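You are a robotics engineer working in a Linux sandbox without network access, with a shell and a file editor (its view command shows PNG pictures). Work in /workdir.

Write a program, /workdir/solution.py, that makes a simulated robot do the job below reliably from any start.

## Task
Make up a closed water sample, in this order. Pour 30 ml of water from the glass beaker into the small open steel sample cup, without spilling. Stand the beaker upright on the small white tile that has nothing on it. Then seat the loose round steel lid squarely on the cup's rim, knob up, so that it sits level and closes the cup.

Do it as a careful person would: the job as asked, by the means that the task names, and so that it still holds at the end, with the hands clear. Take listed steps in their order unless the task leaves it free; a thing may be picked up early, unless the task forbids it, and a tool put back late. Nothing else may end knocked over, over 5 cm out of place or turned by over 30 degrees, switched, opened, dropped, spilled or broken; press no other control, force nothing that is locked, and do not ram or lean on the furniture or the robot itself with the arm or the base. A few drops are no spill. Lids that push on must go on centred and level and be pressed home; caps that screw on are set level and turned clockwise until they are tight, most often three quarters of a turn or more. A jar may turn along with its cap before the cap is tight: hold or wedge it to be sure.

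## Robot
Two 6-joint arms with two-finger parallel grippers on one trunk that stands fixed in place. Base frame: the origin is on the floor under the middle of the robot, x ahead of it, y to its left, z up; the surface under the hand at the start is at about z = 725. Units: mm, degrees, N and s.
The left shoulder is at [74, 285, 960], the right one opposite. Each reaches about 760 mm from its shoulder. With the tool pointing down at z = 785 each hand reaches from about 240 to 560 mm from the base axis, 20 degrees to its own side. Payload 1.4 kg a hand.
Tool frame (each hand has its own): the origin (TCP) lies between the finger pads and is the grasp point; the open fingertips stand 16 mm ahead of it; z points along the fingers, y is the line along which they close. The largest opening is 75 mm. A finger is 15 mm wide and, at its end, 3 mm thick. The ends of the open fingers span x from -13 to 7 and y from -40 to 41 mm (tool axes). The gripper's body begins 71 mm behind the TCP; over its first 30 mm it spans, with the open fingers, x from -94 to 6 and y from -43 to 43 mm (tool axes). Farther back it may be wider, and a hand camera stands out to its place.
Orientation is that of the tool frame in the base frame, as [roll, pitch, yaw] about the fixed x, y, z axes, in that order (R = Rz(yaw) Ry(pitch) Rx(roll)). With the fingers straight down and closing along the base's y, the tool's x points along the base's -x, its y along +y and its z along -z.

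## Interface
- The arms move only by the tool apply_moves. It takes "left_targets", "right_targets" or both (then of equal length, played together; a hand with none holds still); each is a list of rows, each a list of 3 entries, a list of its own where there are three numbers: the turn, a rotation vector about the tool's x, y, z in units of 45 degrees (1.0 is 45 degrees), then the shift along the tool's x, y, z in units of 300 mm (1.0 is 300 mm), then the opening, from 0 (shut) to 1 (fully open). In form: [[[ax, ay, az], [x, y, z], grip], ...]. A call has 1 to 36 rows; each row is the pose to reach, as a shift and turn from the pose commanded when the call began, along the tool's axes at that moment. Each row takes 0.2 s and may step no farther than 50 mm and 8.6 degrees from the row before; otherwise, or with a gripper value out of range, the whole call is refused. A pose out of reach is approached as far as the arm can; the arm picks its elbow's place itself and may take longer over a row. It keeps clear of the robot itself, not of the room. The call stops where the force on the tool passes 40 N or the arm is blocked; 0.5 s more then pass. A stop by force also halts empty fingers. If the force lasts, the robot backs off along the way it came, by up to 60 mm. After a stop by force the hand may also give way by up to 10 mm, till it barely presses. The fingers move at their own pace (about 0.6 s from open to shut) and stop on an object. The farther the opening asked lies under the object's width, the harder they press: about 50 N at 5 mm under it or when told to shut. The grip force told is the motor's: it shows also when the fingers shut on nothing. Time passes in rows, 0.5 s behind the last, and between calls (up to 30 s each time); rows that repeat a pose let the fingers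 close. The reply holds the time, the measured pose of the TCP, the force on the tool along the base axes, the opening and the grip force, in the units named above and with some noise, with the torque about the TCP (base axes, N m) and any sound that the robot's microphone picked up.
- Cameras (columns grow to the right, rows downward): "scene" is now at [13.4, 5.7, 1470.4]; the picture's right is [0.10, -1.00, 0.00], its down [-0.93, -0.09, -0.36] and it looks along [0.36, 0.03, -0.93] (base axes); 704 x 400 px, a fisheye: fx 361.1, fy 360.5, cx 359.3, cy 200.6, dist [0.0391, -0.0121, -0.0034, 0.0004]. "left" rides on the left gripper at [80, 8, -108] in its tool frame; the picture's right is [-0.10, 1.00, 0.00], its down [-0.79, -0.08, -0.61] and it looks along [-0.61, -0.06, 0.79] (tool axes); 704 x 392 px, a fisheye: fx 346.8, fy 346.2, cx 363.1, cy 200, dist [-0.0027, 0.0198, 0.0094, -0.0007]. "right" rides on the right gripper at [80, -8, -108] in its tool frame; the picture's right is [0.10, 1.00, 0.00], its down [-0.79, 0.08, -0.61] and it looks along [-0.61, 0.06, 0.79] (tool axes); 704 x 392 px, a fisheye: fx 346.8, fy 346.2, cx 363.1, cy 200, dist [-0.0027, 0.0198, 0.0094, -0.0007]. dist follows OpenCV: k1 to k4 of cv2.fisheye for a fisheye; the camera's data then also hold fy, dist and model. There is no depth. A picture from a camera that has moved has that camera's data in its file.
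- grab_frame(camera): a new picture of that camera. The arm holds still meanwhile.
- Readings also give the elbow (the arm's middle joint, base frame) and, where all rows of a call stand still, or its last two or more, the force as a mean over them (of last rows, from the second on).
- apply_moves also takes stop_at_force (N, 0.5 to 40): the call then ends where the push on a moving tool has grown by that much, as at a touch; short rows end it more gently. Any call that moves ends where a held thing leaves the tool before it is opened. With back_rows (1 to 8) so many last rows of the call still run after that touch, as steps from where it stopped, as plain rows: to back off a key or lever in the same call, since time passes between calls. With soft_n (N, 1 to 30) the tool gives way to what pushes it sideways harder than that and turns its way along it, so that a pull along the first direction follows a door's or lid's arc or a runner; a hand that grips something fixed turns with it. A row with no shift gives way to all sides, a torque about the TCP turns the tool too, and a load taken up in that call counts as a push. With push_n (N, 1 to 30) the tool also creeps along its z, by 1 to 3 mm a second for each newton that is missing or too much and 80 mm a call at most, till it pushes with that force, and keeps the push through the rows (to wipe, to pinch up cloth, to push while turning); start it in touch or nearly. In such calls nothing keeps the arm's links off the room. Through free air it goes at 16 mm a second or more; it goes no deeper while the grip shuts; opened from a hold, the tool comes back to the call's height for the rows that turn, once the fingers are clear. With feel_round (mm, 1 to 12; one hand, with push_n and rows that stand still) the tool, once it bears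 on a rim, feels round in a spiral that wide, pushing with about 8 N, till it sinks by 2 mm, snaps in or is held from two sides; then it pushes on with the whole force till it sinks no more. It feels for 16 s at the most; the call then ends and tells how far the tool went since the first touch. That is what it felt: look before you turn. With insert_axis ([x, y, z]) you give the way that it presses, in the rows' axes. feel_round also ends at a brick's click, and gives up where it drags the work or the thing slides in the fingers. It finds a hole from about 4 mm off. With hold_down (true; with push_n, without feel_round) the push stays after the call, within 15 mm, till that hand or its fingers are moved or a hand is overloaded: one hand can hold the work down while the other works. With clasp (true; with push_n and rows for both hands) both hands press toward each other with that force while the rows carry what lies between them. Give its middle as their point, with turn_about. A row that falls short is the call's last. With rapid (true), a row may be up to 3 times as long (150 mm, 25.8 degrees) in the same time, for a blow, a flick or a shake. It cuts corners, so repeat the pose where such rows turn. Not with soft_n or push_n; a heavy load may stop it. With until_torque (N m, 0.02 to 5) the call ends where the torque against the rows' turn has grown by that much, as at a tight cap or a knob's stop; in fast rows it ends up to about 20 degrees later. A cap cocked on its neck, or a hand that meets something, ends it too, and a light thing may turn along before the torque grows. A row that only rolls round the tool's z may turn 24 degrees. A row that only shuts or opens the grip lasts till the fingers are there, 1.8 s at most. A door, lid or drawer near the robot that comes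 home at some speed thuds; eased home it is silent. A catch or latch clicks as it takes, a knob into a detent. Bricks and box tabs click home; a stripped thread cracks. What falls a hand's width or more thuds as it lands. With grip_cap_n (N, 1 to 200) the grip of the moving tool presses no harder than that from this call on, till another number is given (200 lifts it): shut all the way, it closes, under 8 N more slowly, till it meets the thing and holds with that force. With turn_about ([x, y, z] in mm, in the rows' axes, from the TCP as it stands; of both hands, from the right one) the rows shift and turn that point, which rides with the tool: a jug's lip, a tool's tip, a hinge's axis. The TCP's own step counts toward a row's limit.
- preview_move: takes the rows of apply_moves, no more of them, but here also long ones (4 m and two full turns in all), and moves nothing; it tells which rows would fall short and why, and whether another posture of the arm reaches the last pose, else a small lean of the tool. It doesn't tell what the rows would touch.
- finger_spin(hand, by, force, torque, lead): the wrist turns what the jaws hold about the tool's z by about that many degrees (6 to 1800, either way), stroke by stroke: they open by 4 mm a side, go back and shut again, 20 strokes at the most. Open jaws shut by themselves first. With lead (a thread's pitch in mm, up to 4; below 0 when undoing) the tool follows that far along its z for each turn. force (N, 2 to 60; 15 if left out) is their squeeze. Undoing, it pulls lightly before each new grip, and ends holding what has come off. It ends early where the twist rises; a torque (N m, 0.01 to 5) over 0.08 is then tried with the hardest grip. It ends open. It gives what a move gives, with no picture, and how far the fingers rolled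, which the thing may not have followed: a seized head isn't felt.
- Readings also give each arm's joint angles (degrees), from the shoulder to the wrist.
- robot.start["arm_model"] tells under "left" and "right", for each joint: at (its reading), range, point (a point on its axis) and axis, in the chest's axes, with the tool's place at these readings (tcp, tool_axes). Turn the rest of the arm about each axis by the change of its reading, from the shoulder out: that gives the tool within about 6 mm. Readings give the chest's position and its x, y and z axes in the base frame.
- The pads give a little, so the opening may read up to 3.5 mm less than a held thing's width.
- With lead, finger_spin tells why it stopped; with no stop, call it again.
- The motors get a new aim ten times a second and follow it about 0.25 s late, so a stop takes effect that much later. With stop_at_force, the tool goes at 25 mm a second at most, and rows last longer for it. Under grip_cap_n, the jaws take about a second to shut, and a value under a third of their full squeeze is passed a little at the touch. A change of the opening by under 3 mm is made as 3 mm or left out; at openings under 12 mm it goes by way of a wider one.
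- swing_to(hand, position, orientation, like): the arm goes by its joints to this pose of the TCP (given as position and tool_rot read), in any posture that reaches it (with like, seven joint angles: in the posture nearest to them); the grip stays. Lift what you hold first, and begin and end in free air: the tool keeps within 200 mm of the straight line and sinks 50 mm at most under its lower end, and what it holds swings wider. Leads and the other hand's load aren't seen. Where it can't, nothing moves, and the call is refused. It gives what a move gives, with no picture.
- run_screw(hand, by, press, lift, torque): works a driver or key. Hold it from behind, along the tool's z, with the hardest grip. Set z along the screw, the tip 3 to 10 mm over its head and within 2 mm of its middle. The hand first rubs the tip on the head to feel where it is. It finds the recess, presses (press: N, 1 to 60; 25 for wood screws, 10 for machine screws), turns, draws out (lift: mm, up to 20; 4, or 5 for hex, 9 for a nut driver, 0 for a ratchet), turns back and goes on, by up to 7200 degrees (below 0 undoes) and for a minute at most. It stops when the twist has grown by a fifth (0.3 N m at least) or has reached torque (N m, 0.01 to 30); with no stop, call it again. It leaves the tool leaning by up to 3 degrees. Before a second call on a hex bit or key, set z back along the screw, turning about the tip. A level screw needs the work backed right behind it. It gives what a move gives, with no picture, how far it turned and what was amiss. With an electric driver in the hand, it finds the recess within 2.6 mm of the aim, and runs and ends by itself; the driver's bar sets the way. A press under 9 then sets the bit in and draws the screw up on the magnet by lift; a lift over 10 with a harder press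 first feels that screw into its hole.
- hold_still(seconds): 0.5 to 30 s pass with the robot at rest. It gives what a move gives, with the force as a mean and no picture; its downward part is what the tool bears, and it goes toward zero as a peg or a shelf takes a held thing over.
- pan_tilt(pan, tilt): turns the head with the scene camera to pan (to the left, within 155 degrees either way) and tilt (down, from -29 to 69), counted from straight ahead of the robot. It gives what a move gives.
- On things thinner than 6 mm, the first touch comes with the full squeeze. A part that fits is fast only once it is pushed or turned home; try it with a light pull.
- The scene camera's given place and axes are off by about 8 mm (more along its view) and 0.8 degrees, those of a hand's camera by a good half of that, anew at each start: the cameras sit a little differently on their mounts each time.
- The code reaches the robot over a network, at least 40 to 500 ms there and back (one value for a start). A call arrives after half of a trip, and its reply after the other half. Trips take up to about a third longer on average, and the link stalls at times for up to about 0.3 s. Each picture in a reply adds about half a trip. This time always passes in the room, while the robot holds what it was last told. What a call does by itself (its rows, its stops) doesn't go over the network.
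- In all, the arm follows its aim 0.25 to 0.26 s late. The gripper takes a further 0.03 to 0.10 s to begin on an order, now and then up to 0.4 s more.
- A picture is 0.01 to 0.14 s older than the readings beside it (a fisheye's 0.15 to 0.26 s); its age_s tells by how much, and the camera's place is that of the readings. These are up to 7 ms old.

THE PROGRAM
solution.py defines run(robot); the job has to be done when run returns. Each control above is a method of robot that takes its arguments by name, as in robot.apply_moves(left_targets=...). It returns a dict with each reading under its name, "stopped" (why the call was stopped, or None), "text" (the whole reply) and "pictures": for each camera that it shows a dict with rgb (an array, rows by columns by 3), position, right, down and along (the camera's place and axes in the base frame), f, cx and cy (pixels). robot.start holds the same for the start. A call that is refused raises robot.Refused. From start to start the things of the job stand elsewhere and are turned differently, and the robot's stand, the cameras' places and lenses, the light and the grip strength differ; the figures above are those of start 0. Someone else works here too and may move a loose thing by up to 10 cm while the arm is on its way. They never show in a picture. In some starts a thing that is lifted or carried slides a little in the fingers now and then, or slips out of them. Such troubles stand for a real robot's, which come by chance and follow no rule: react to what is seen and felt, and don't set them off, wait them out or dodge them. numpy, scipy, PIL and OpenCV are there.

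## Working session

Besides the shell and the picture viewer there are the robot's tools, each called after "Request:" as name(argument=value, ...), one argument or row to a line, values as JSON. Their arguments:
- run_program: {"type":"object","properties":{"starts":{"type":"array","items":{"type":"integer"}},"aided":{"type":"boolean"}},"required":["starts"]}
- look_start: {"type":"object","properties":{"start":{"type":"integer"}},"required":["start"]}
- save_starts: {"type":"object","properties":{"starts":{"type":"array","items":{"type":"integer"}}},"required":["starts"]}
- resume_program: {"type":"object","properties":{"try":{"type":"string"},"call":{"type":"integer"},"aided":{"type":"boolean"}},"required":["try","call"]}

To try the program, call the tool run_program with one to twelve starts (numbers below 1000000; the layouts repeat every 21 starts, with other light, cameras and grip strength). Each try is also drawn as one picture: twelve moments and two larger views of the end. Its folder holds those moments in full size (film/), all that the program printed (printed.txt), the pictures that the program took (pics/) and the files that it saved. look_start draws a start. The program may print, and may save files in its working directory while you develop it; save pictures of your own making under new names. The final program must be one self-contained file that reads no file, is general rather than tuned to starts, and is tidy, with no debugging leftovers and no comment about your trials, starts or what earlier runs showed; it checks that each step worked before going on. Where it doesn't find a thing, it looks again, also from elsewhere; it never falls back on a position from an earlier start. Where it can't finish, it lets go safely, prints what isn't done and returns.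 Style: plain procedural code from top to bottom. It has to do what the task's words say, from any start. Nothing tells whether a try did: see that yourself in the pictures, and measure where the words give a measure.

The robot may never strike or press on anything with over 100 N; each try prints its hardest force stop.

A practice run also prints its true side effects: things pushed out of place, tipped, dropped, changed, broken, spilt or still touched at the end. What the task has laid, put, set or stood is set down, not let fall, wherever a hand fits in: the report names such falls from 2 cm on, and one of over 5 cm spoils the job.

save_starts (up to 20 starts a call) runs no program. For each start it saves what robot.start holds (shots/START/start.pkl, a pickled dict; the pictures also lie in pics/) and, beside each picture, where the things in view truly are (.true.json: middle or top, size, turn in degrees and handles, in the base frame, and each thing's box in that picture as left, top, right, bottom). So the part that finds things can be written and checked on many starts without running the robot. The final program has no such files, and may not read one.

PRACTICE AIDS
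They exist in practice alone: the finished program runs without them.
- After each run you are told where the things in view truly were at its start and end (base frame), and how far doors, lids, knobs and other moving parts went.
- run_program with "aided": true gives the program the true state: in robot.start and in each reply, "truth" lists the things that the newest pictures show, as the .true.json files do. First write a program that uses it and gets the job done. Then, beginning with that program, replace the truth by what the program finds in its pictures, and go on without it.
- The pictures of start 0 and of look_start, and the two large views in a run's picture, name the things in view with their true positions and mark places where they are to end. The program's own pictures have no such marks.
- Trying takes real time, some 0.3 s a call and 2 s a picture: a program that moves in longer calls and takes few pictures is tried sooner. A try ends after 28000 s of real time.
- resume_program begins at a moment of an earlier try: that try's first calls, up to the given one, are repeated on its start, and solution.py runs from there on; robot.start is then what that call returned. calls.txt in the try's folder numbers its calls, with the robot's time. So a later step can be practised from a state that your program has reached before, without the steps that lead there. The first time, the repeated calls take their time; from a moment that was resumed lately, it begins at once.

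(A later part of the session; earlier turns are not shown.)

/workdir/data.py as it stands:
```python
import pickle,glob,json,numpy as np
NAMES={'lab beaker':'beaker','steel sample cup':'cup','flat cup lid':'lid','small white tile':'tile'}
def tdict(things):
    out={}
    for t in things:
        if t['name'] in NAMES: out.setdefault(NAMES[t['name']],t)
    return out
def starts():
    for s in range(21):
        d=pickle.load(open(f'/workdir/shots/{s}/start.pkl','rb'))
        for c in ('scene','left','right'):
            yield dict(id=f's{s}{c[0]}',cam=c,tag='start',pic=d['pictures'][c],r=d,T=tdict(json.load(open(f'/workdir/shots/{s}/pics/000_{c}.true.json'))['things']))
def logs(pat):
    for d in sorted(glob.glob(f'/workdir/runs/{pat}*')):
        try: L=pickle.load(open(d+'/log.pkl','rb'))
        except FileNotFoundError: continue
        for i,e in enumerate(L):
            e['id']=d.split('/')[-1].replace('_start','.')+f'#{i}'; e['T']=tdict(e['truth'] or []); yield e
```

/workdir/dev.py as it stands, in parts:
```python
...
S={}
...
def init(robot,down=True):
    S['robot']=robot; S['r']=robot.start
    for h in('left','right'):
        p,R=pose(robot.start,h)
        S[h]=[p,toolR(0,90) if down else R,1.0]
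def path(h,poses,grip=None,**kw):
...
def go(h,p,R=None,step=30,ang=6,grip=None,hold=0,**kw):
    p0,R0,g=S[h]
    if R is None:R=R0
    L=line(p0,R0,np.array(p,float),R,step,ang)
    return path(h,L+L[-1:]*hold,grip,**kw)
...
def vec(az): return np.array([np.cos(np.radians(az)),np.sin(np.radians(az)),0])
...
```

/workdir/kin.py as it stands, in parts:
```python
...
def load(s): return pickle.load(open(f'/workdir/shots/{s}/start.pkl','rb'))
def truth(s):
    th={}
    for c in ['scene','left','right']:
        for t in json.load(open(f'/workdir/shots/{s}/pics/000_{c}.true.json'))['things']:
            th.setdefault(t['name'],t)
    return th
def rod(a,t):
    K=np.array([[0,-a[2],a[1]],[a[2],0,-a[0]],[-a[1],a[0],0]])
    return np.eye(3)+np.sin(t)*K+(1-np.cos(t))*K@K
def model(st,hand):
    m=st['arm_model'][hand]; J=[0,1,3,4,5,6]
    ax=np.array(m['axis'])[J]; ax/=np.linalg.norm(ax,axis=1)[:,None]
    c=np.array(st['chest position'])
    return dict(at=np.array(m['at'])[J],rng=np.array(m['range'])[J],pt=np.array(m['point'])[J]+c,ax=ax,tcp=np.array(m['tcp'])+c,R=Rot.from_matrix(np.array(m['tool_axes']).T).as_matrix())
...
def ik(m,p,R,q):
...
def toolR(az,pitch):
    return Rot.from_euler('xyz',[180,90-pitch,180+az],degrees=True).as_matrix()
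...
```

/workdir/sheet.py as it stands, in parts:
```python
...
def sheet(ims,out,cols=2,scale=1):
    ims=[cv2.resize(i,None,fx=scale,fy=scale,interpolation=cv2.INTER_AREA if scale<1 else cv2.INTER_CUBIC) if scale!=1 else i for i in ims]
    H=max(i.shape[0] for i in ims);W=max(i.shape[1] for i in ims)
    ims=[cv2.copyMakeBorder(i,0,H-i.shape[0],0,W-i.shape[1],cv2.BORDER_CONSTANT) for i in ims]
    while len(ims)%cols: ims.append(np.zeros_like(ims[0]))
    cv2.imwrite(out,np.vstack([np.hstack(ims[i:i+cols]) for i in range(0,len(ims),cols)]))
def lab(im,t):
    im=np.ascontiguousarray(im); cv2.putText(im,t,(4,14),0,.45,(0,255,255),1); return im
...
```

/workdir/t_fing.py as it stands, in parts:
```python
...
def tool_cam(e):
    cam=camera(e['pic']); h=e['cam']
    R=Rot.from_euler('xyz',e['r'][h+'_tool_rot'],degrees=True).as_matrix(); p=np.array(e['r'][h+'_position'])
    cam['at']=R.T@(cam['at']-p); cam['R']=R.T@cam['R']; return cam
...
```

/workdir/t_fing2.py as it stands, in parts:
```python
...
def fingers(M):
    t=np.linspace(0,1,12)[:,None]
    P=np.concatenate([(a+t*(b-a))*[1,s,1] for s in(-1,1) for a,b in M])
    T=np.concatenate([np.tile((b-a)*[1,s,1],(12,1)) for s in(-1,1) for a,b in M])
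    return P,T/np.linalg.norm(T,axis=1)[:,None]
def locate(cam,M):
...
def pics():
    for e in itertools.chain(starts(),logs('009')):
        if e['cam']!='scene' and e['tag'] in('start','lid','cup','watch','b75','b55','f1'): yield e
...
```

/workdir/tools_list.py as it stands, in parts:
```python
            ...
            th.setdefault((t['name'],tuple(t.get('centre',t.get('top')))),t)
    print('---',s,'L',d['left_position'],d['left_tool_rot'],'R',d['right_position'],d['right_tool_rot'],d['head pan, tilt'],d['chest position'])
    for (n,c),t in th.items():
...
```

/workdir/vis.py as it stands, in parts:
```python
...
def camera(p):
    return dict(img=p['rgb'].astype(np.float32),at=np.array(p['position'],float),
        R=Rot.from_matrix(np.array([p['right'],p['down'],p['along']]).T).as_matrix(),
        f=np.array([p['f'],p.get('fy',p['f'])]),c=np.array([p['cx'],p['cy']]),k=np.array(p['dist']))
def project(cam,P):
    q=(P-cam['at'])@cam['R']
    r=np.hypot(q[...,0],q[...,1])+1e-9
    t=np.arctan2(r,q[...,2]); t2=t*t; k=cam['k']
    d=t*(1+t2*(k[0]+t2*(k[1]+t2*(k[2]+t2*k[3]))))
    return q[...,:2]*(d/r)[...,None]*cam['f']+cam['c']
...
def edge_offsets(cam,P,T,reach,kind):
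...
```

```bash
cd /workdir; cat > t_fing3.py <<'E'
from t_fing2 import *
M=np.array([[[6.2,37.5,15.5],[-4.8,37.5,15.5]],[[-8.8,37.5,11.6],[-26.8,37.5,-12]],[[8.2,39.4,12.2],[8.2,43,-7.8]],[[8.2,43.8,-12.8],[8.2,53.2,-35.8]]],float)
E=[e for e in pics() if e['tag'] in('lid','b75','b55')]
O={'left':[],'right':[]}
for e in E:
    cam=tool_cam(e); x,q,sc=locate(cam,M)
    P,T=fingers(M); hit,n,w,off=edge_offsets(cam,P+x,T,4,'step'); O[e['cam']].append(off)
for h in O: print(h); print(np.median(O[h],0).reshape(8,12))
E
python3 t_fing3.py
```

```text
left
[[-0.3 -0.  -0.1 -0.  -0.1  0.1  0.1  0.1  0.1 -0.  -0.2 -0.5]
 [-0.5 -0.4 -0.2 -0.   0.1  0.2  0.1  0.  -0.1 -0.3 -0.3 -0.6]
 [ 0.2 -0.   0.1  0.1  0.1  0.   0.1  0.2  0.2  0.2  0.2  0.4]
 [-0.1 -0.   0.   0.2 -0.1  0.1  0.3  0.  -0.1  0.1 -0.  -0.2]
 [ 0.8  0.1  0.1 -0.  -0.4 -0.4 -0.6 -0.7 -0.7 -0.6 -0.5 -0.3]
 [-0.3 -0.2 -0.4 -0.5 -0.4 -0.5 -0.3 -0.  -0.2  0.2  0.3  0.4]
 [-0.1 -0.   0.   0.1  0.   0.1  0.  -0.  -0.  -0.   0.  -0. ]
 [ 0.5  0.2  0.1  0.3  0.1  0.3  0.3  0.2  0.2  0.3  0.3  0.5]]
right
[[-0.5 -0.3 -0.2  0.1  0.1  0.  -0.   0.1  0.1  0.  -0.1 -0.2]
 [-0.3  0.   0.   0.2  0.3  0.4  0.2  0.1  0.  -0.3 -0.2 -0.3]
 [ 0.1 -0.2 -0.1 -0.  -0.1 -0.1 -0.  -0.  -0.1 -0.  -0.  -0. ]
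 [-0.4  0.3  0.2  0.2  0.2  0.2  0.2  0.2  0.2  0.2 -0.   0.1]
 [ 0.2 -0.  -0.3 -0.3 -0.2 -0.2 -0.3 -0.3 -0.3 -0.2 -0.1 -0. ]
 [ 0.3  0.1  0.1  0.1 -0.1 -0.1 -0.  -0.  -0.   0.1  0.2  0.3]
 [-0.1 -0.2 -0.2 -0.3 -0.2 -0.3 -0.1 -0.1 -0.1 -0.1 -0.1 -0.1]
 [ 0.2 -0.1  0.  -0.1  0.1  0.2  0.3  0.2  0.3  0.5  0.5  0.6]]
```

```bash
cd /workdir; cat > t1.py <<'E'
from data import *
from vis import *
from sheet import *
ims=[]
for e in logs('009'):
    if e['tag'] in('pre',):
        ims.append(lab(cv2.resize(np.ascontiguousarray(e['pic']['rgb'][10:220,270:460,::-1]),None,fx=2.8,fy=2.8,interpolation=cv2.INTER_CUBIC),e['id']))
sheet(ims,'view/s.png',3)
E
python3 t1.py
```

```text
(no output)
```

View /workdir/view/s.png

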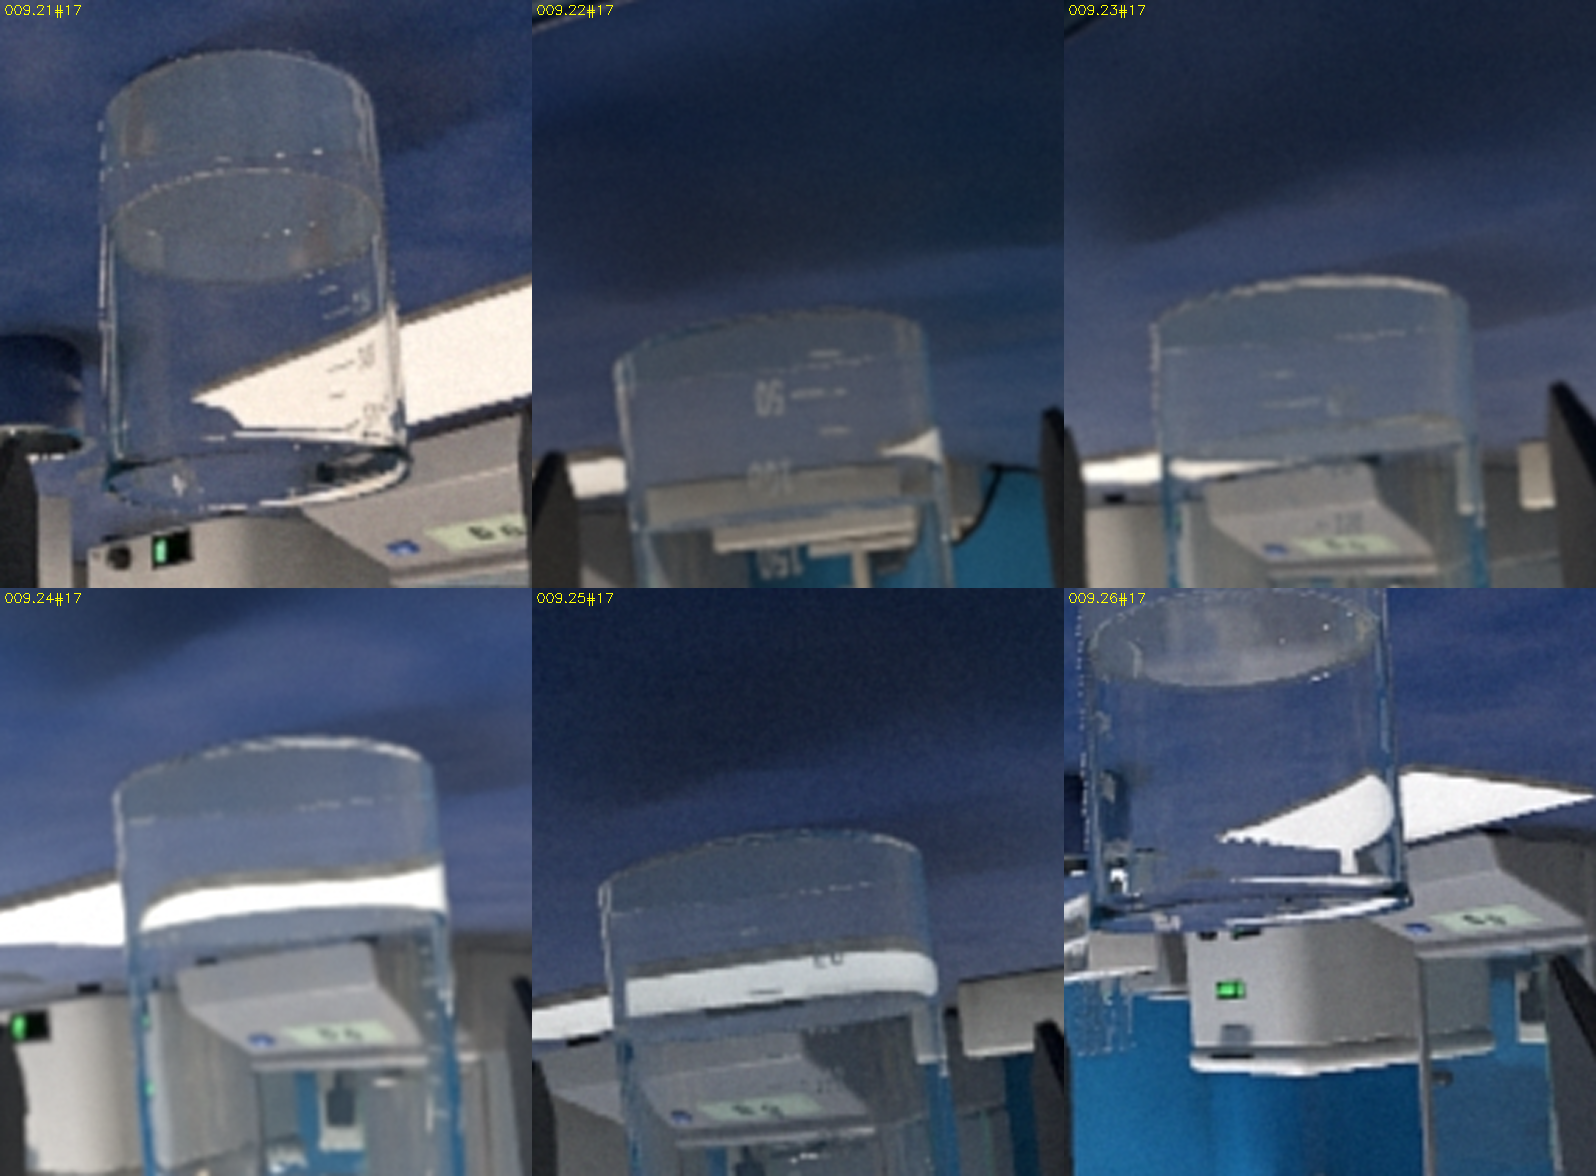

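```bash
cd /workdir; python3 - <<'E'
from data import *
from kin import *
np.set_printoptions(precision=1,suppress=True,linewidth=170)
m=model(load(0),'left')
print(m['pt'],m['ax'],m['at'],m['tcp'])
for e in logs('009'):
    if e['tag'] in('b35','pre'):
        r=e['r'];print(e['id'],e['tag'],e['T']['beaker']['centre'],r['left_position'],r['left_tool_rot'],r['left_joint angles'],[l for l in r['text'].split('\n') if not l.startswith(('left','right','chest','head','time'))])
# radial reach vs pitch, side angle
for pitch in (25,30,35,40,45,50,55):
    out=f'pitch {pitch}: '
    for side in (0,20,40):
        ok=[]
        for d in range(200,820,10):
            a=-40; p=np.array([60+d*np.cos(np.radians(a)),300+d*np.sin(np.radians(a)),777])
            q,e=ik(m,p,toolR(a-side,pitch),[-a,20,100,0,90,0])
            if e<1 and (q>m['rng'][:,0]+3).all() and (q<m['rng'][:,1]-3).all(): ok.append(d)
        out+=f' side {side}: {min(ok)}..{max(ok)}'
    print(out)
for s in range(21):
    T=tdict(truth(s).values()); print(s,*[f"{k} {T[k]['centre'][0]:.0f},{T[k]['centre'][1]:.0f} d={np.hypot(T[k]['centre'][0]-60,T[k]['centre'][1]-300):.0f}" for k in('beaker','cup','tile')],T['tile']['yaw'],'lid',T['lid']['centre'][:2],'b-c %.0f'%np.linalg.norm(np.subtract(T['beaker']['centre'],T['cup']['centre'])[:2]),sep=' | ')
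E
```

```text
[[  60.   300.   919.2]
 [  73.7  285.4  960.1]
 [ 141.2  214.  1205.1]
 [ 314.2   31.  1219.2]
 [ 341.9    1.7 1145.6]
 [ 315.1   30.3 1109.9]] [[ 0.   0.  -1. ]
 [ 0.7  0.7  0. ]
 [ 0.7  0.7  0. ]
 [ 0.7  0.7  0. ]
 [ 0.7 -0.7  0. ]
 [-0.   0.   1. ]] [46.6 21.9 78.7 78.8 90.2 46.4] [272.5  29.8 978.5]
009.21#16 b35 [336.0, 38.0, 772.0] [278.8, 91.8, 854.1] [-179.9, 48.3, 136.7] [43.7, -11.5, 0.0, 158.2, -15.0, 90.2, 0.3] []
009.21#17 pre [336.0, 38.0, 772.0] [278.3, 91.6, 854.0] [-179.7, 48.3, 136.7] [43.6, -11.5, 0.0, 158.2, -15.0, 90.0, 0.2] []
009.22#16 b35 [494.0, 205.0, 772.0] [419.7, 223.2, 849.9] [179.0, 55.7, 167.1] [12.3, 4.8, 0.0, 151.9, -32.4, 90.6, -0.3] []
009.22#17 pre [494.0, 205.0, 772.0] [423.6, 222.8, 775.6] [179.0, 54.9, 167.1] [12.3, 27.1, 0.0, 152.9, -54.9, 90.5, -0.3] []
009.23#16 b35 [364.0, 91.0, 772.0] [299.4, 132.8, 847.5] [-179.2, 55.7, 145.8] [34.7, -12.5, 0.0, 168.3, -31.4, 89.6, 0.3] []
009.23#17 pre [364.0, 91.0, 772.0] [306.0, 127.9, 777.6] [-179.0, 55.6, 146.0] [34.6, 23.6, 0.0, 169.9, -69.1, 89.5, 0.3] []
009.24#16 b35 [397.0, 41.0, 772.0] [337.3, 90.7, 847.5] [179.1, 55.1, 142.2] [37.3, 1.3, 0.0, 156.1, -32.5, 90.4, -0.3] []
009.24#17 pre [397.0, 41.0, 772.0] [341.7, 87.8, 775.3] [179.0, 54.4, 142.1] [37.3, 25.5, 0.0, 157.0, -57.0, 90.5, -0.3] []
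009.25#16 b35 [374.0, 124.0, 772.0] [307.8, 163.9, 847.8] [179.5, 54.6, 150.5] [28.9, -16.0, 0.0, 168.9, -27.6, 90.0, -0.4] []
009.25#17 pre [374.0, 124.0, 772.0] [312.3, 161.4, 775.4] [179.5, 54.2, 150.5] [28.8, 22.6, 0.0, 171.8, -68.5, 90.0, -0.4] []
009.26#16 b35 [280.0, 260.0, 772.0] [232.9, 324.0, 845.2] [-179.3, 54.9, 125.1] [-46.2, -4.3, 0.0, 152.1, 48.7, 36.9, -109.9] []
009.26#17 pre [280.0, 260.0, 772.0] [234.7, 325.6, 838.9] [-179.8, 54.9, 124.7] [-46.2, -2.7, 0.0, 152.6, 46.1, 36.8, -109.5] []
pitch 25:  side 0: 360..730 side 20: 320..720 side 40: 240..690
pitch 30:  side 0: 310..720 side 20: 290..710 side 40: 230..680
pitch 35:  side 0: 290..700 side 20: 280..690 side 40: 220..660
pitch 40:  side 0: 280..690 side 20: 270..680 side 40: 210..650
pitch 45:  side 0: 260..670 side 20: 250..660 side 40: 200..640
pitch 50:  side 0: 240..650 side 20: 230..650 side 40: 200..620
pitch 55:  side 0: 220..630 side 20: 210..630 side 40: 200..610
0 | beaker 336,38 d=381 | cup 375,-151 d=550 | tile 549,-67 d=611 | -95.0 | lid | [308.0, -347.0] | b-c 193
1 | beaker 494,205 d=444 | cup 439,44 d=457 | tile 685,3 d=692 | -87.0 | lid | [431.0, -223.0] | b-c 170
2 | beaker 364,92 d=368 | cup 416,-163 d=584 | tile 580,-168 d=700 | -96.0 | lid | [315.0, -360.0] | b-c 260
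3 | beaker 397,41 d=425 | cup 332,-82 d=469 | tile 530,-112 d=625 | 175.0 | lid | [451.0, -265.0] | b-c 139
4 | beaker 374,124 d=360 | cup 327,-49 d=439 | tile 540,-40 d=588 | 82.0 | lid | [283.0, -153.0] | b-c 179
5 | beaker 280,260 d=224 | cup 330,-5 d=407 | tile 556,-19 d=590 | -89.0 | lid | [447.0, -208.0] | b-c 270
6 | beaker 427,213 d=377 | cup 416,17 d=455 | tile 554,-133 d=657 | -87.0 | lid | [338.0, -290.0] | b-c 196
7 | beaker 395,176 d=357 | cup 353,-41 d=450 | tile 673,45 d=664 | -11.0 | lid | [435.0, -291.0] | b-c 221
8 | beaker 518,42 d=526 | cup 398,-140 d=555 | tile 592,-178 d=715 | -78.0 | lid | [450.0, -380.0] | b-c 218
9 | beaker 369,9 d=424 | cup 484,-182 d=642 | tile 613,-140 d=707 | -90.0 | lid | [470.0, -282.0] | b-c 223
10 | beaker 504,83 d=494 | cup 356,-82 d=483 | tile 522,-88 d=603 | 13.0 | lid | [490.0, -288.0] | b-c 222
11 | beaker 321,247 d=266 | cup 370,67 d=388 | tile 548,22 d=562 | -83.0 | lid | [413.0, -234.0] | b-c 187
12 | beaker 650,163 d=606 | cup 387,9 d=438 | tile 672,-80 d=720 | -103.0 | lid | [420.0, -239.0] | b-c 305
13 | beaker 424,155 d=392 | cup 378,-39 d=465 | tile 522,-60 d=586 | 88.0 | lid | [390.0, -255.0] | b-c 199
14 | beaker 433,158 d=399 | cup 298,-60 d=432 | tile 596,-53 d=642 | 101.0 | lid | [421.0, -241.0] | b-c 256
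15 | beaker 343,171 d=311 | cup 241,-90 d=430 | tile 463,-61 d=541 | -90.0 | lid | [206.0, -237.0] | b-c 280
16 | beaker 532,177 d=488 | cup 292,107 d=302 | tile 563,10 d=581 | -90.0 | lid | [431.0, -153.0] | b-c 250
17 | beaker 438,251 d=381 | cup 352,78 d=367 | tile 638,-41 d=671 | 83.0 | lid | [528.0, -245.0] | b-c 193
18 | beaker 407,-16 d=469 | cup 412,-167 d=585 | tile 570,-122 d=662 | 96.0 | lid | [368.0, -296.0] | b-c 151
19 | beaker 382,118 d=370 | cup 330,-94 d=478 | tile 583,-133 d=679 | -80.0 | lid | [487.0, -313.0] | b-c 218
20 | beaker 392,169 d=357 | cup 351,65 d=374 | tile 573,-59 d=626 | -101.0 | lid | [342.0, -251.0] | b-c 112
```

```bash
cd /workdir; cat > solution.py <<'E'
import sys; sys.path.insert(0,'/workdir')
import dev, builtins, time
from dev import *
dev.print=lambda *a,**k:None
def run(robot):
    init(robot)
    go('left',[250,430,1000]); go('right',[250,-430,1000])
    p0,R0,g=S['left']
    def prev(poses):
        rows=[[(Rot.from_matrix(R0.T@R).as_rotvec(degrees=True)/45).tolist(),(R0.T@(np.array(p)-p0)/300).tolist(),g] for p,R in poses]
        try: r=robot.preview_move(left_targets=rows)
        except robot.Refused as e: return 'REF '+str(e)
        return r
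    r=prev([([285,86,877],toolR(-43,55)),([278,92,847],toolR(-43,35)),([285,86,777],toolR(-43,35)),([336,38,777],toolR(-43,35))])
    print({k:v for k,v in r.items() if k!='pictures'})
    r=prev([([400,86,877],toolR(-43,55))])
    print({k:v for k,v in r.items() if k!='pictures'})
    r=prev([([400,86,877],toolR(-43,55)),([700,-100,777],toolR(-33,45))])
    print({k:v for k,v in r.items() if k!='pictures'})
E
```

```text
(no output)
```

Request:
run_program(
  starts=[0],
  aided=true,
)

```text
start 0: the program ran to its end; ended at 7 s after 5 calls; force stops 0; side effects: none; picture: runs/010_start0/film.png
truly, at the start (base frame, mm): lab beaker middle [336.0, 38.0, 772.0], turned 98.0 degrees; steel sample cup middle [375.0, -151.0, 746.0], turned -48.0 degrees; small white tile middle [549.0, -67.0, 728.0], turned -95.0 degrees; flat cup lid middle [308.0, -347.0, 737.0], turned -122.0 degrees; sixth sample cup rim top [375.0, -151.0, 766.0], turned -163.0 degrees; test tube middle [515.0, -463.0, 804.0], turned 161.0 degrees; watch glass middle [540.0, -310.0, 730.0], turned -90.0 degrees; test tube middle [516.0, -493.0, 804.0], turned 161.0 degrees; test tube middle [550.0, -491.0, 804.0], turned 147.0 degrees; test tube middle [518.0, -523.0, 804.0], turned 161.0 degrees; test tube middle [556.0, -551.0, 804.0], turned 111.0 degrees
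truly, at the end (base frame, mm): lab beaker middle [336.0, 38.0, 772.0], turned 98.0 degrees; steel sample cup middle [375.0, -151.0, 746.0], turned -48.0 degrees; small white tile middle [549.0, -67.0, 728.0], turned -95.0 degrees; flat cup lid middle [308.0, -347.0, 737.0], turned -122.0 degrees; sixth sample cup rim top [375.0, -151.0, 766.0], turned -163.0 degrees; test tube middle [515.0, -463.0, 804.0], turned 161.0 degrees; test tube middle [516.0, -493.0, 804.0], turned 161.0 degrees; test tube middle [518.0, -523.0, 804.0], turned 161.0 degrees; test tube middle [550.0, -491.0, 804.0], turned 147.0 degrees; test tube middle [525.0, -583.0, 804.0], turned 110.0 degrees; test tube middle [556.0, -551.0, 804.0], turned 111.0 degrees; test tube rack middle [540.0, -540.0, 762.0], turned -87.0 degrees; test tube middle [557.0, -611.0, 804.0], turned 147.0 degrees; watch glass middle [540.0, -310.0, 730.0], turned -90.0 degrees; napkin pack middle [619.0, 373.0, 776.0], turned -81.0 degrees
'yaw': -81.0, 'tilt': 0, 'foot_top_z': [725.0, 826.0]}]}
{'stopped': None, 'text': 'left hand would fall short: row 2 (row 2: the arm is stretched; short by 96.0 mm and 4.0 degrees; no clear posture reaches the last pose from here)', 'left hand would fall short': 'row 2 (row 2: the arm is stretched; short by 96.0 mm and 4.0 degrees; no clear posture reaches the last pose from here)', 'truth': [{'name': 'lab beaker', 'centre': [336.0, 38.0, 772.0], 'size': [75.0, 71.0, 95.0], 'yaw': 98.0, 'tilt': 0, 'foot_top_z': [725.0, 820.0]}, {'name': 'steel sample cup', 'centre': [375.0, -151.0, 746.0], 'size': [62.0, 59.0, 41.0], 'yaw': -48.0, 'tilt': 0, 'foot_top_z': [725.0, 766.0]}, {'name': 'small white tile', 'centre': [549.0, -67.0, 728.0], 'size': [210.0, 136.0, 6.0], 'yaw': -95.0, 'tilt':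 0, 'foot_top_z': [725.0, 731.0]}, {'name': 'flat cup lid', 'centre': [308.0, -347.0, 737.0], 'size': [64.0, 64.0, 25.0], 'yaw': -122.0, 'tilt': 0, 'foot_top_z': [725.0, 750.0]}, {'name': 'sixth sample cup rim', 'top': [375.0, -151.0, 766.0], 'size': [8.0, 8.0], 'yaw': -163.0}, {'name': 'test tube', 'centre': [515.0, -463.0, 804.0], 'size': [150.0, 17.0, 17.0], 'yaw': 161.0, 'tilt': 92, 'foot_top_z': [728.0, 879.0]}, {'name': 'test tube', 'centre': [516.0, -493.0, 804.0], 'size': [150.0, 17.0, 17.0], 'yaw': 161.0, 'tilt': 92, 'foot_top_z': [728.0, 879.0]}, {'name': 'test tube', 'centre': [518.0, -523.0, 804.0], 'size': [150.0, 17.0, 17.0], 'yaw': 161.0, 'tilt': 92, 'foot_top_z': [728.0, 879.0]}, {'name': 'test tube', 'centre': [550.0, -491.0, 804.0], 'size': [150.0, 17.0, 17.0], 'yaw': 147.0, 'tilt': 92, 'foot_top_z': [728.0, 879.0]}, {'name': 'test tube', 'centre': [525.0, -583.0, 804.0], 'size': [150.0, 17.0, 17.0], 'yaw': 110.0, 'tilt': 92, 'foot_top_z': [729.0, 879.0]}, {'name': 'test tube', 'centre': [556.0, -551.0, 804.0], 'size': [150.0, 17.0, 17.0], 'yaw': 111.0, 'tilt': 92, 'foot_top_z': [729.0, 879.0]}, {'name': 'test tube rack', 'centre': [540.0, -540.0, 762.0], 'size': [192.0, 68.0, 75.0], 'yaw': -87.0, 'tilt': 0, 'foot_top_z': [725.0, 800.0]}, {'name': 'test tube', 'centre': [557.0, -611.0, 804.0], 'size': [150.0, 17.0, 17.0], 'yaw': 147.0, 'tilt': 92, 'foot_top_z': [728.0, 879.0]}, {'name': 'watch glass', 'centre': [540.0, -310.0, 730.0], 'size': [80.0, 80.0, 11.0], 'yaw': -90.0, 'tilt': 0, 'foot_top_z': [725.0, 736.0]}, {'name': 'napkin pack', 'centre': [619.0, 373.0, 776.0], 'size': [313.0, 196.0, 101.0], 'yaw': -81.0, 'tilt': 0, 'foot_top_z': [725.0, 826.0]}]}
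```

```bash
cd /workdir; cut -c1-900 runs/010_start0/printed.txt | sed "s/'truth'.*//"
```

```text
{'stopped': None, 'text': "left hand would fall short: row 2, 3 (row 2: the arm would meet the robot's body; short by 8.0 mm and 5.0 degrees; another posture of the arm reaches the last pose)", 'left hand would fall short': "row 2, 3 (row 2: the arm would meet the robot's body; short by 8.0 mm and 5.0 degrees; another posture of the arm reaches the last pose)", 
{'stopped': None, 'text': 'every row is in reach', 'every row is in reach': '', 
{'stopped': None, 'text': 'left hand would fall short: row 2 (row 2: the arm is stretched; short by 96.0 mm and 4.0 degrees; no clear posture reaches the last pose from here)', 'left hand would fall short': 'row 2 (row 2: the arm is stretched; short by 96.0 mm and 4.0 degrees; no clear posture reaches the last pose from here)', 
```

```bash
cd /workdir; python3 - <<'E'
from data import *
from kin import *
import collections
seen=collections.defaultdict(list)
for e in list(starts()):
    s=e['id']
for s in range(21):
    for c in('scene','left','right'):
        for t in json.load(open(f'/workdir/shots/{s}/pics/000_{c}.true.json'))['things']:
            if 'centre' in t and t['name'] not in('test tube','lab beaker','steel sample cup','flat cup lid'):
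                v=(s,int(t['centre'][0]),int(t['centre'][1]))
                if v not in seen[t['name']+str(t['size'])]: seen[t['name']+str(t['size'])].append(v)
for k,v in seen.items(): print(k,v)
m=model(load(0),'right')
for pitch in (90,80,75,70,65,60):
    out=f'pitch {pitch}: '
    for side in (0,25,50):
        ok=[]
        for d in range(100,820,10):
            a=10; p=np.array([60+d*np.cos(np.radians(a)),-300+d*np.sin(np.radians(a)),830])
            q,e=ik(m,p,toolR(a+side,pitch),[-a,20,100,40,90,0])
            if e<1 and (q>m['rng'][:,0]+3).all() and (q<m['rng'][:,1]-3).all(): ok.append(d)
        out+=f' side {side}: {min(ok)}..{max(ok)}'
    print(out)
E
```

```text
Traceback (most recent call last):
  File "<stdin>", line 12, in <module>
KeyError: 'size'
```

```bash
cd /workdir; python3 - <<'E'
from data import *
from kin import *
import collections
seen=collections.defaultdict(list)
for s in range(21):
    for c in('scene','left','right'):
        for t in json.load(open(f'/workdir/shots/{s}/pics/000_{c}.true.json'))['things']:
            if 'centre' in t and t['name'] not in('test tube','lab beaker','steel sample cup','flat cup lid','small white tile'):
                v=(s,int(t['centre'][0]),int(t['centre'][1])); k=t['name']+str(t.get('size'))
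                if v not in seen[k]: seen[k].append(v)
for k,v in seen.items(): print(k,' '.join('%d:%d,%d'%x for x in v))
m=model(load(0),'right')
for pitch in (90,80,75,70,65,60):
    out=f'pitch {pitch}: '
    for side in (0,25,50):
        ok=[]
        for d in range(100,820,10):
            a=10; p=np.array([60+d*np.cos(np.radians(a)),-300+d*np.sin(np.radians(a)),830])
            q,e=ik(m,p,toolR(a+side,pitch),[-a,20,100,40,90,0])
            if e<1 and (q>m['rng'][:,0]+3).all() and (q<m['rng'][:,1]-3).all(): ok.append(d)
        out+=f' side {side}: {min(ok)}..{max(ok)}'
    print(out)
E
```

```text
watch glass[80.0, 80.0, 11.0] 0:540,-310 2:590,-360 3:590,-360 4:540,-260 5:540,-260 6:540,-310 8:590,-360 9:590,-360 10:590,-360 11:540,-260 12:690,-260 13:540,-260 14:590,-260 15:490,-310 16:540,-210 17:640,-210 18:590,-360 19:590,-360 20:590,-310
napkin pack[313.0, 196.0, 101.0] 2:669,323 3:669,323 4:619,423 6:619,373 8:669,323 10:669,323 13:619,423 18:669,323 19:669,323
top drawerNone 4:451,-325 5:451,-325 14:501,-325 19:501,-425
test tube rack[192.0, 68.0, 75.0] 4:540,-490 14:590,-490
lab balance tare buttonNone 4:716,-190
pitch 90:  side 0: 100..470 side 25: 100..480 side 50: 100..490
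pitch 80:  side 0: 100..520 side 25: 100..520 side 50: 100..520
pitch 75:  side 0: 100..540 side 25: 100..540 side 50: 100..530
pitch 70:  side 0: 100..560 side 25: 100..560 side 50: 100..550
pitch 65:  side 0: 100..580 side 25: 100..580 side 50: 100..560
pitch 60:  side 0: 100..610 side 25: 100..600 side 50: 100..570
```

```bash
cd /workdir; df -h . | tail -1; du -sh runs; ls runs/009_start21 runs/009_start21/pics | head -40; head -20 runs/009_start21/calls.txt | cut -c1-200; cat runs/009_start21/pics/*right.json | head -c 700
```

```text
/dev/vda        252G  1.9G   80G   3% /
380M	runs
runs/009_start21:
calls.txt
film
film.png
log.pkl
pics
printed.txt
solution.py

runs/009_start21/pics:
000_left.json
000_left.png
000_right.json
000_right.png
000_scene.json
000_scene.png
004_scene.json
004_scene.png
007_left.json
007_left.png
008_right.json
008_right.png
012_left.json
012_left.png
013_right.json
013_right.png
016_left.json
016_left.png
017_right.json
017_right.png
021_left.json
021_left.png
022_right.json
022_right.png
024_right.json
024_right.png
027_right.json
027_right.png
029_right.json
029_right.png
1 1.4 s pan_tilt
2 2.6 s apply_moves
3 4.0 s apply_moves
4 4.1 s grab_frame
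5 5.5 s apply_moves
6 6.9 s apply_moves
7 7.0 s grab_frame
8 7.2 s grab_frame
9 8.8 s apply_moves
10 10.5 s apply_moves
11 10.6 s grab_frame
12 10.7 s grab_frame
13 12.4 s apply_moves
14 14.0 s apply_moves
15 14.1 s grab_frame
16 14.2 s grab_frame
17 16.1 s apply_moves
18 17.9 s apply_moves
19 18.0 s grab_frame
20 18.1 s grab_frame
{"position": [259.8, -379.5, 1084.8], "right": [-0.1047, 0.9945, -0.0068], "down": [0.7811, 0.0865, 0.6184], "along": [0.6156, 0.0594, -0.7858], "f": 346.8, "cx": 363.1, "cy": 200.0, "fy": 346.2, "dist": [-0.0027, 0.0198, 0.0094, -0.0007], "model": "fisheye", "age_s": 0.228}{"position": [171.6, -438.0, 1107.6], "right": [-0.1034, 0.9945, -0.014], "down": [0.7838, 0.0901, 0.6145], "along": [0.6123, 0.0525, -0.7888], "f": 346.8, "cx": 363.1, "cy": 200.0, "fy": 346.2, "dist": [-0.0027, 0.0198, 0.0094, -0.0007], "model": "fisheye", "age_s": 0.217}{"position": [171.5, -437.8, 1107.6], "right": [-0.1035, 0.9945, -0.0135], "down": [0.7844, 0.09, 0.6137], "along": [0.6115, 0.0529, -0.7894], "f": 346
```

```bash
cd /workdir; cat > solution.py <<'E'
import sys; sys.path.insert(0,'/workdir')
import dev, builtins, time
from dev import *
from kin import truth
from data import tdict
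dev.print=lambda *a,**k:None
Z=np.array([0,0,1.])
def run(robot):
    init(robot)
    go('left',[250,430,1000]); go('right',[250,-430,1000]); go('left',[330,200,950],toolR(-20,70))
    p0,R0,g=S['left']
    def ok(poses):
        rows=[[(Rot.from_matrix(R0.T@R).as_rotvec(degrees=True)/45).tolist(),(R0.T@(np.array(p)-p0)/300).tolist(),g] for p,R in poses]
        r=robot.preview_move(left_targets=rows)
        if 'every row is in reach' in r: return '#'
        t=r['text']; return 'b' if 'body' in t else 's' if 'stretched' in t else 'j'
    out=open('map.txt','w')
    for s in (5,11,15,16,0,2,9,12,20):
        T=tdict(truth(s).values()); b,c=[np.array(T[k]['centre']) for k in('beaker','cup')]
        b[2]=777; rad=np.degrees(np.arctan2(b[1]-300,b[0]-60)); rc=np.degrees(np.arctan2(c[1]-300,c[0]-60))
        line=f'{s:2d} grasp '
        for p in (35,45,55):
            line+=f' p{p} '
            for k in (-45,-30,-15,0,15,30,45):
                u=vec(rad+k);R=toolR(rad+k,p)
                line+=ok([(b-50*u+80*Z,R),(b-50*u,R),(b,R),(b+90*Z,R)])
        line+=' pour'
        for p in (35,50):
          for psi in (-35,-60):
            line+=f' p{p}/{psi} '
            for k in (-45,-30,-15,0,15):
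                az=rc+k; sv=vec(az+psi); P=[]
                for t,h in ((0,115),(30,80),(50,35),(65,22),(80,20)):
                    Q=rod(np.cross(Z,sv),np.radians(t)); P.append((np.array([c[0],c[1],766+h])-Q@(35*sv+43*Z),Q@toolR(az,p)))
                line+=ok(P)
        print(line,file=out,flush=True)
E
```

```text
(no output)
```

Request:
run_program(
  starts=[0],
)

```text
start 0: the program ran to its end; ended at 106 s after 372 calls; force stops 0; side effects: none; picture: runs/011_start0/film.png
truly, at the start (base frame, mm): lab beaker middle [336.0, 38.0, 772.0], turned 98.0 degrees; steel sample cup middle [375.0, -151.0, 746.0], turned -48.0 degrees; small white tile middle [549.0, -67.0, 728.0], turned -95.0 degrees; flat cup lid middle [308.0, -347.0, 737.0], turned -122.0 degrees; sixth sample cup rim top [375.0, -151.0, 766.0], turned -163.0 degrees; test tube middle [515.0, -463.0, 804.0], turned 161.0 degrees; watch glass middle [540.0, -310.0, 730.0], turned -90.0 degrees; test tube middle [516.0, -493.0, 804.0], turned 161.0 degrees; test tube middle [550.0, -491.0, 804.0], turned 147.0 degrees; test tube middle [518.0, -523.0, 804.0], turned 161.0 degrees; test tube middle [556.0, -551.0, 804.0], turned 111.0 degrees
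truly, at the end (base frame, mm): lab beaker middle [336.0, 38.0, 772.0], turned 98.0 degrees; steel sample cup middle [375.0, -151.0, 746.0], turned -48.0 degrees; small white tile middle [549.0, -67.0, 728.0], turned -95.0 degrees; flat cup lid middle [308.0, -347.0, 737.0], turned -122.0 degrees; sixth sample cup rim top [375.0, -151.0, 766.0], turned -163.0 degrees; test tube middle [515.0, -463.0, 804.0], turned 161.0 degrees; test tube middle [516.0, -493.0, 804.0], turned 161.0 degrees; test tube middle [518.0, -523.0, 804.0], turned 161.0 degrees; test tube middle [550.0, -491.0, 804.0], turned 147.0 degrees; test tube middle [525.0, -583.0, 804.0], turned 110.0 degrees; test tube middle [556.0, -551.0, 804.0], turned 111.0 degrees; test tube rack middle [540.0, -540.0, 762.0], turned -87.0 degrees; napkin pack middle [619.0, 373.0, 776.0], turned -81.0 degrees; test tube middle [557.0, -611.0, 804.0], turned 147.0 degrees; watch glass middle [540.0, -310.0, 730.0], turned -90.0 degrees
```

```bash
cd /workdir; cat runs/011*/map.txt
```

```text
 5 grasp  p35 bbbbbbb p45 bbbbbbb p55 #bbbbbb pour p35/-35 ##### p35/-60 ##### p50/-35 ####j p50/-60 #####
11 grasp  p35 #bbbbbb p45 ##bbbbb p55 ##bbbbb pour p35/-35 ##### p35/-60 ##### p50/-35 ####j p50/-60 #####
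15 grasp  p35 ###bbbb p45 ###bbbb p55 ###bbbb pour p35/-35 bb##b p35/-60 bbbbb p50/-35 bbbjb p50/-60 bbbbb
16 grasp  p35 ####### p45 ####### p55 ####### pour p35/-35 ###bb p35/-60 ####b p50/-35 ##### p50/-60 b####
 0 grasp  p35 ####bbb p45 ####bbb p55 ####bbb pour p35/-35 ##jjj p35/-60 ####j p50/-35 #jjjj p50/-60 ###jj
 2 grasp  p35 #####bb p45 #####bb p55 #####bb pour p35/-35 #jjjj p35/-60 ####j p50/-35 jjjjj p50/-60 ###jj
 9 grasp  p35 ######b p45 ######b p55 ####### pour p35/-35 sssss p35/-60 s##ss p50/-35 sssss p50/-60 sssss
12 grasp  p35 ####### p45 ####### p55 s#####s pour p35/-35 ##### p35/-60 ##### p50/-35 ###jj p50/-60 #####
20 grasp  p35 ####### p45 ####### p55 ####### pour p35/-35 ##### p35/-60 ##### p50/-35 ####j p50/-60 #####
```

```bash
cd /workdir; cat > t1.py <<'E'
from data import *
from vis import *
from sheet import *
import itertools
ims=[]
E=[e for e in itertools.chain(logs('009'),starts()) if e['cam']=='scene']
for e in E[:6]+E[8:26:3]:
    cam=camera(e['pic'])
    for k in('beaker','cup','lid'):
        u=project(cam,np.array(e['T'][k]['centre'])).astype(int)
        ims.append(cv2.resize(np.ascontiguousarray(e['pic']['rgb'][u[1]-34:u[1]+34,u[0]-34:u[0]+34,::-1]),None,fx=2.75,fy=2.75,interpolation=cv2.INTER_CUBIC))
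sheet(ims,'view/s.png',9)
E
python3 t1.py
```

```text
(no output)
```

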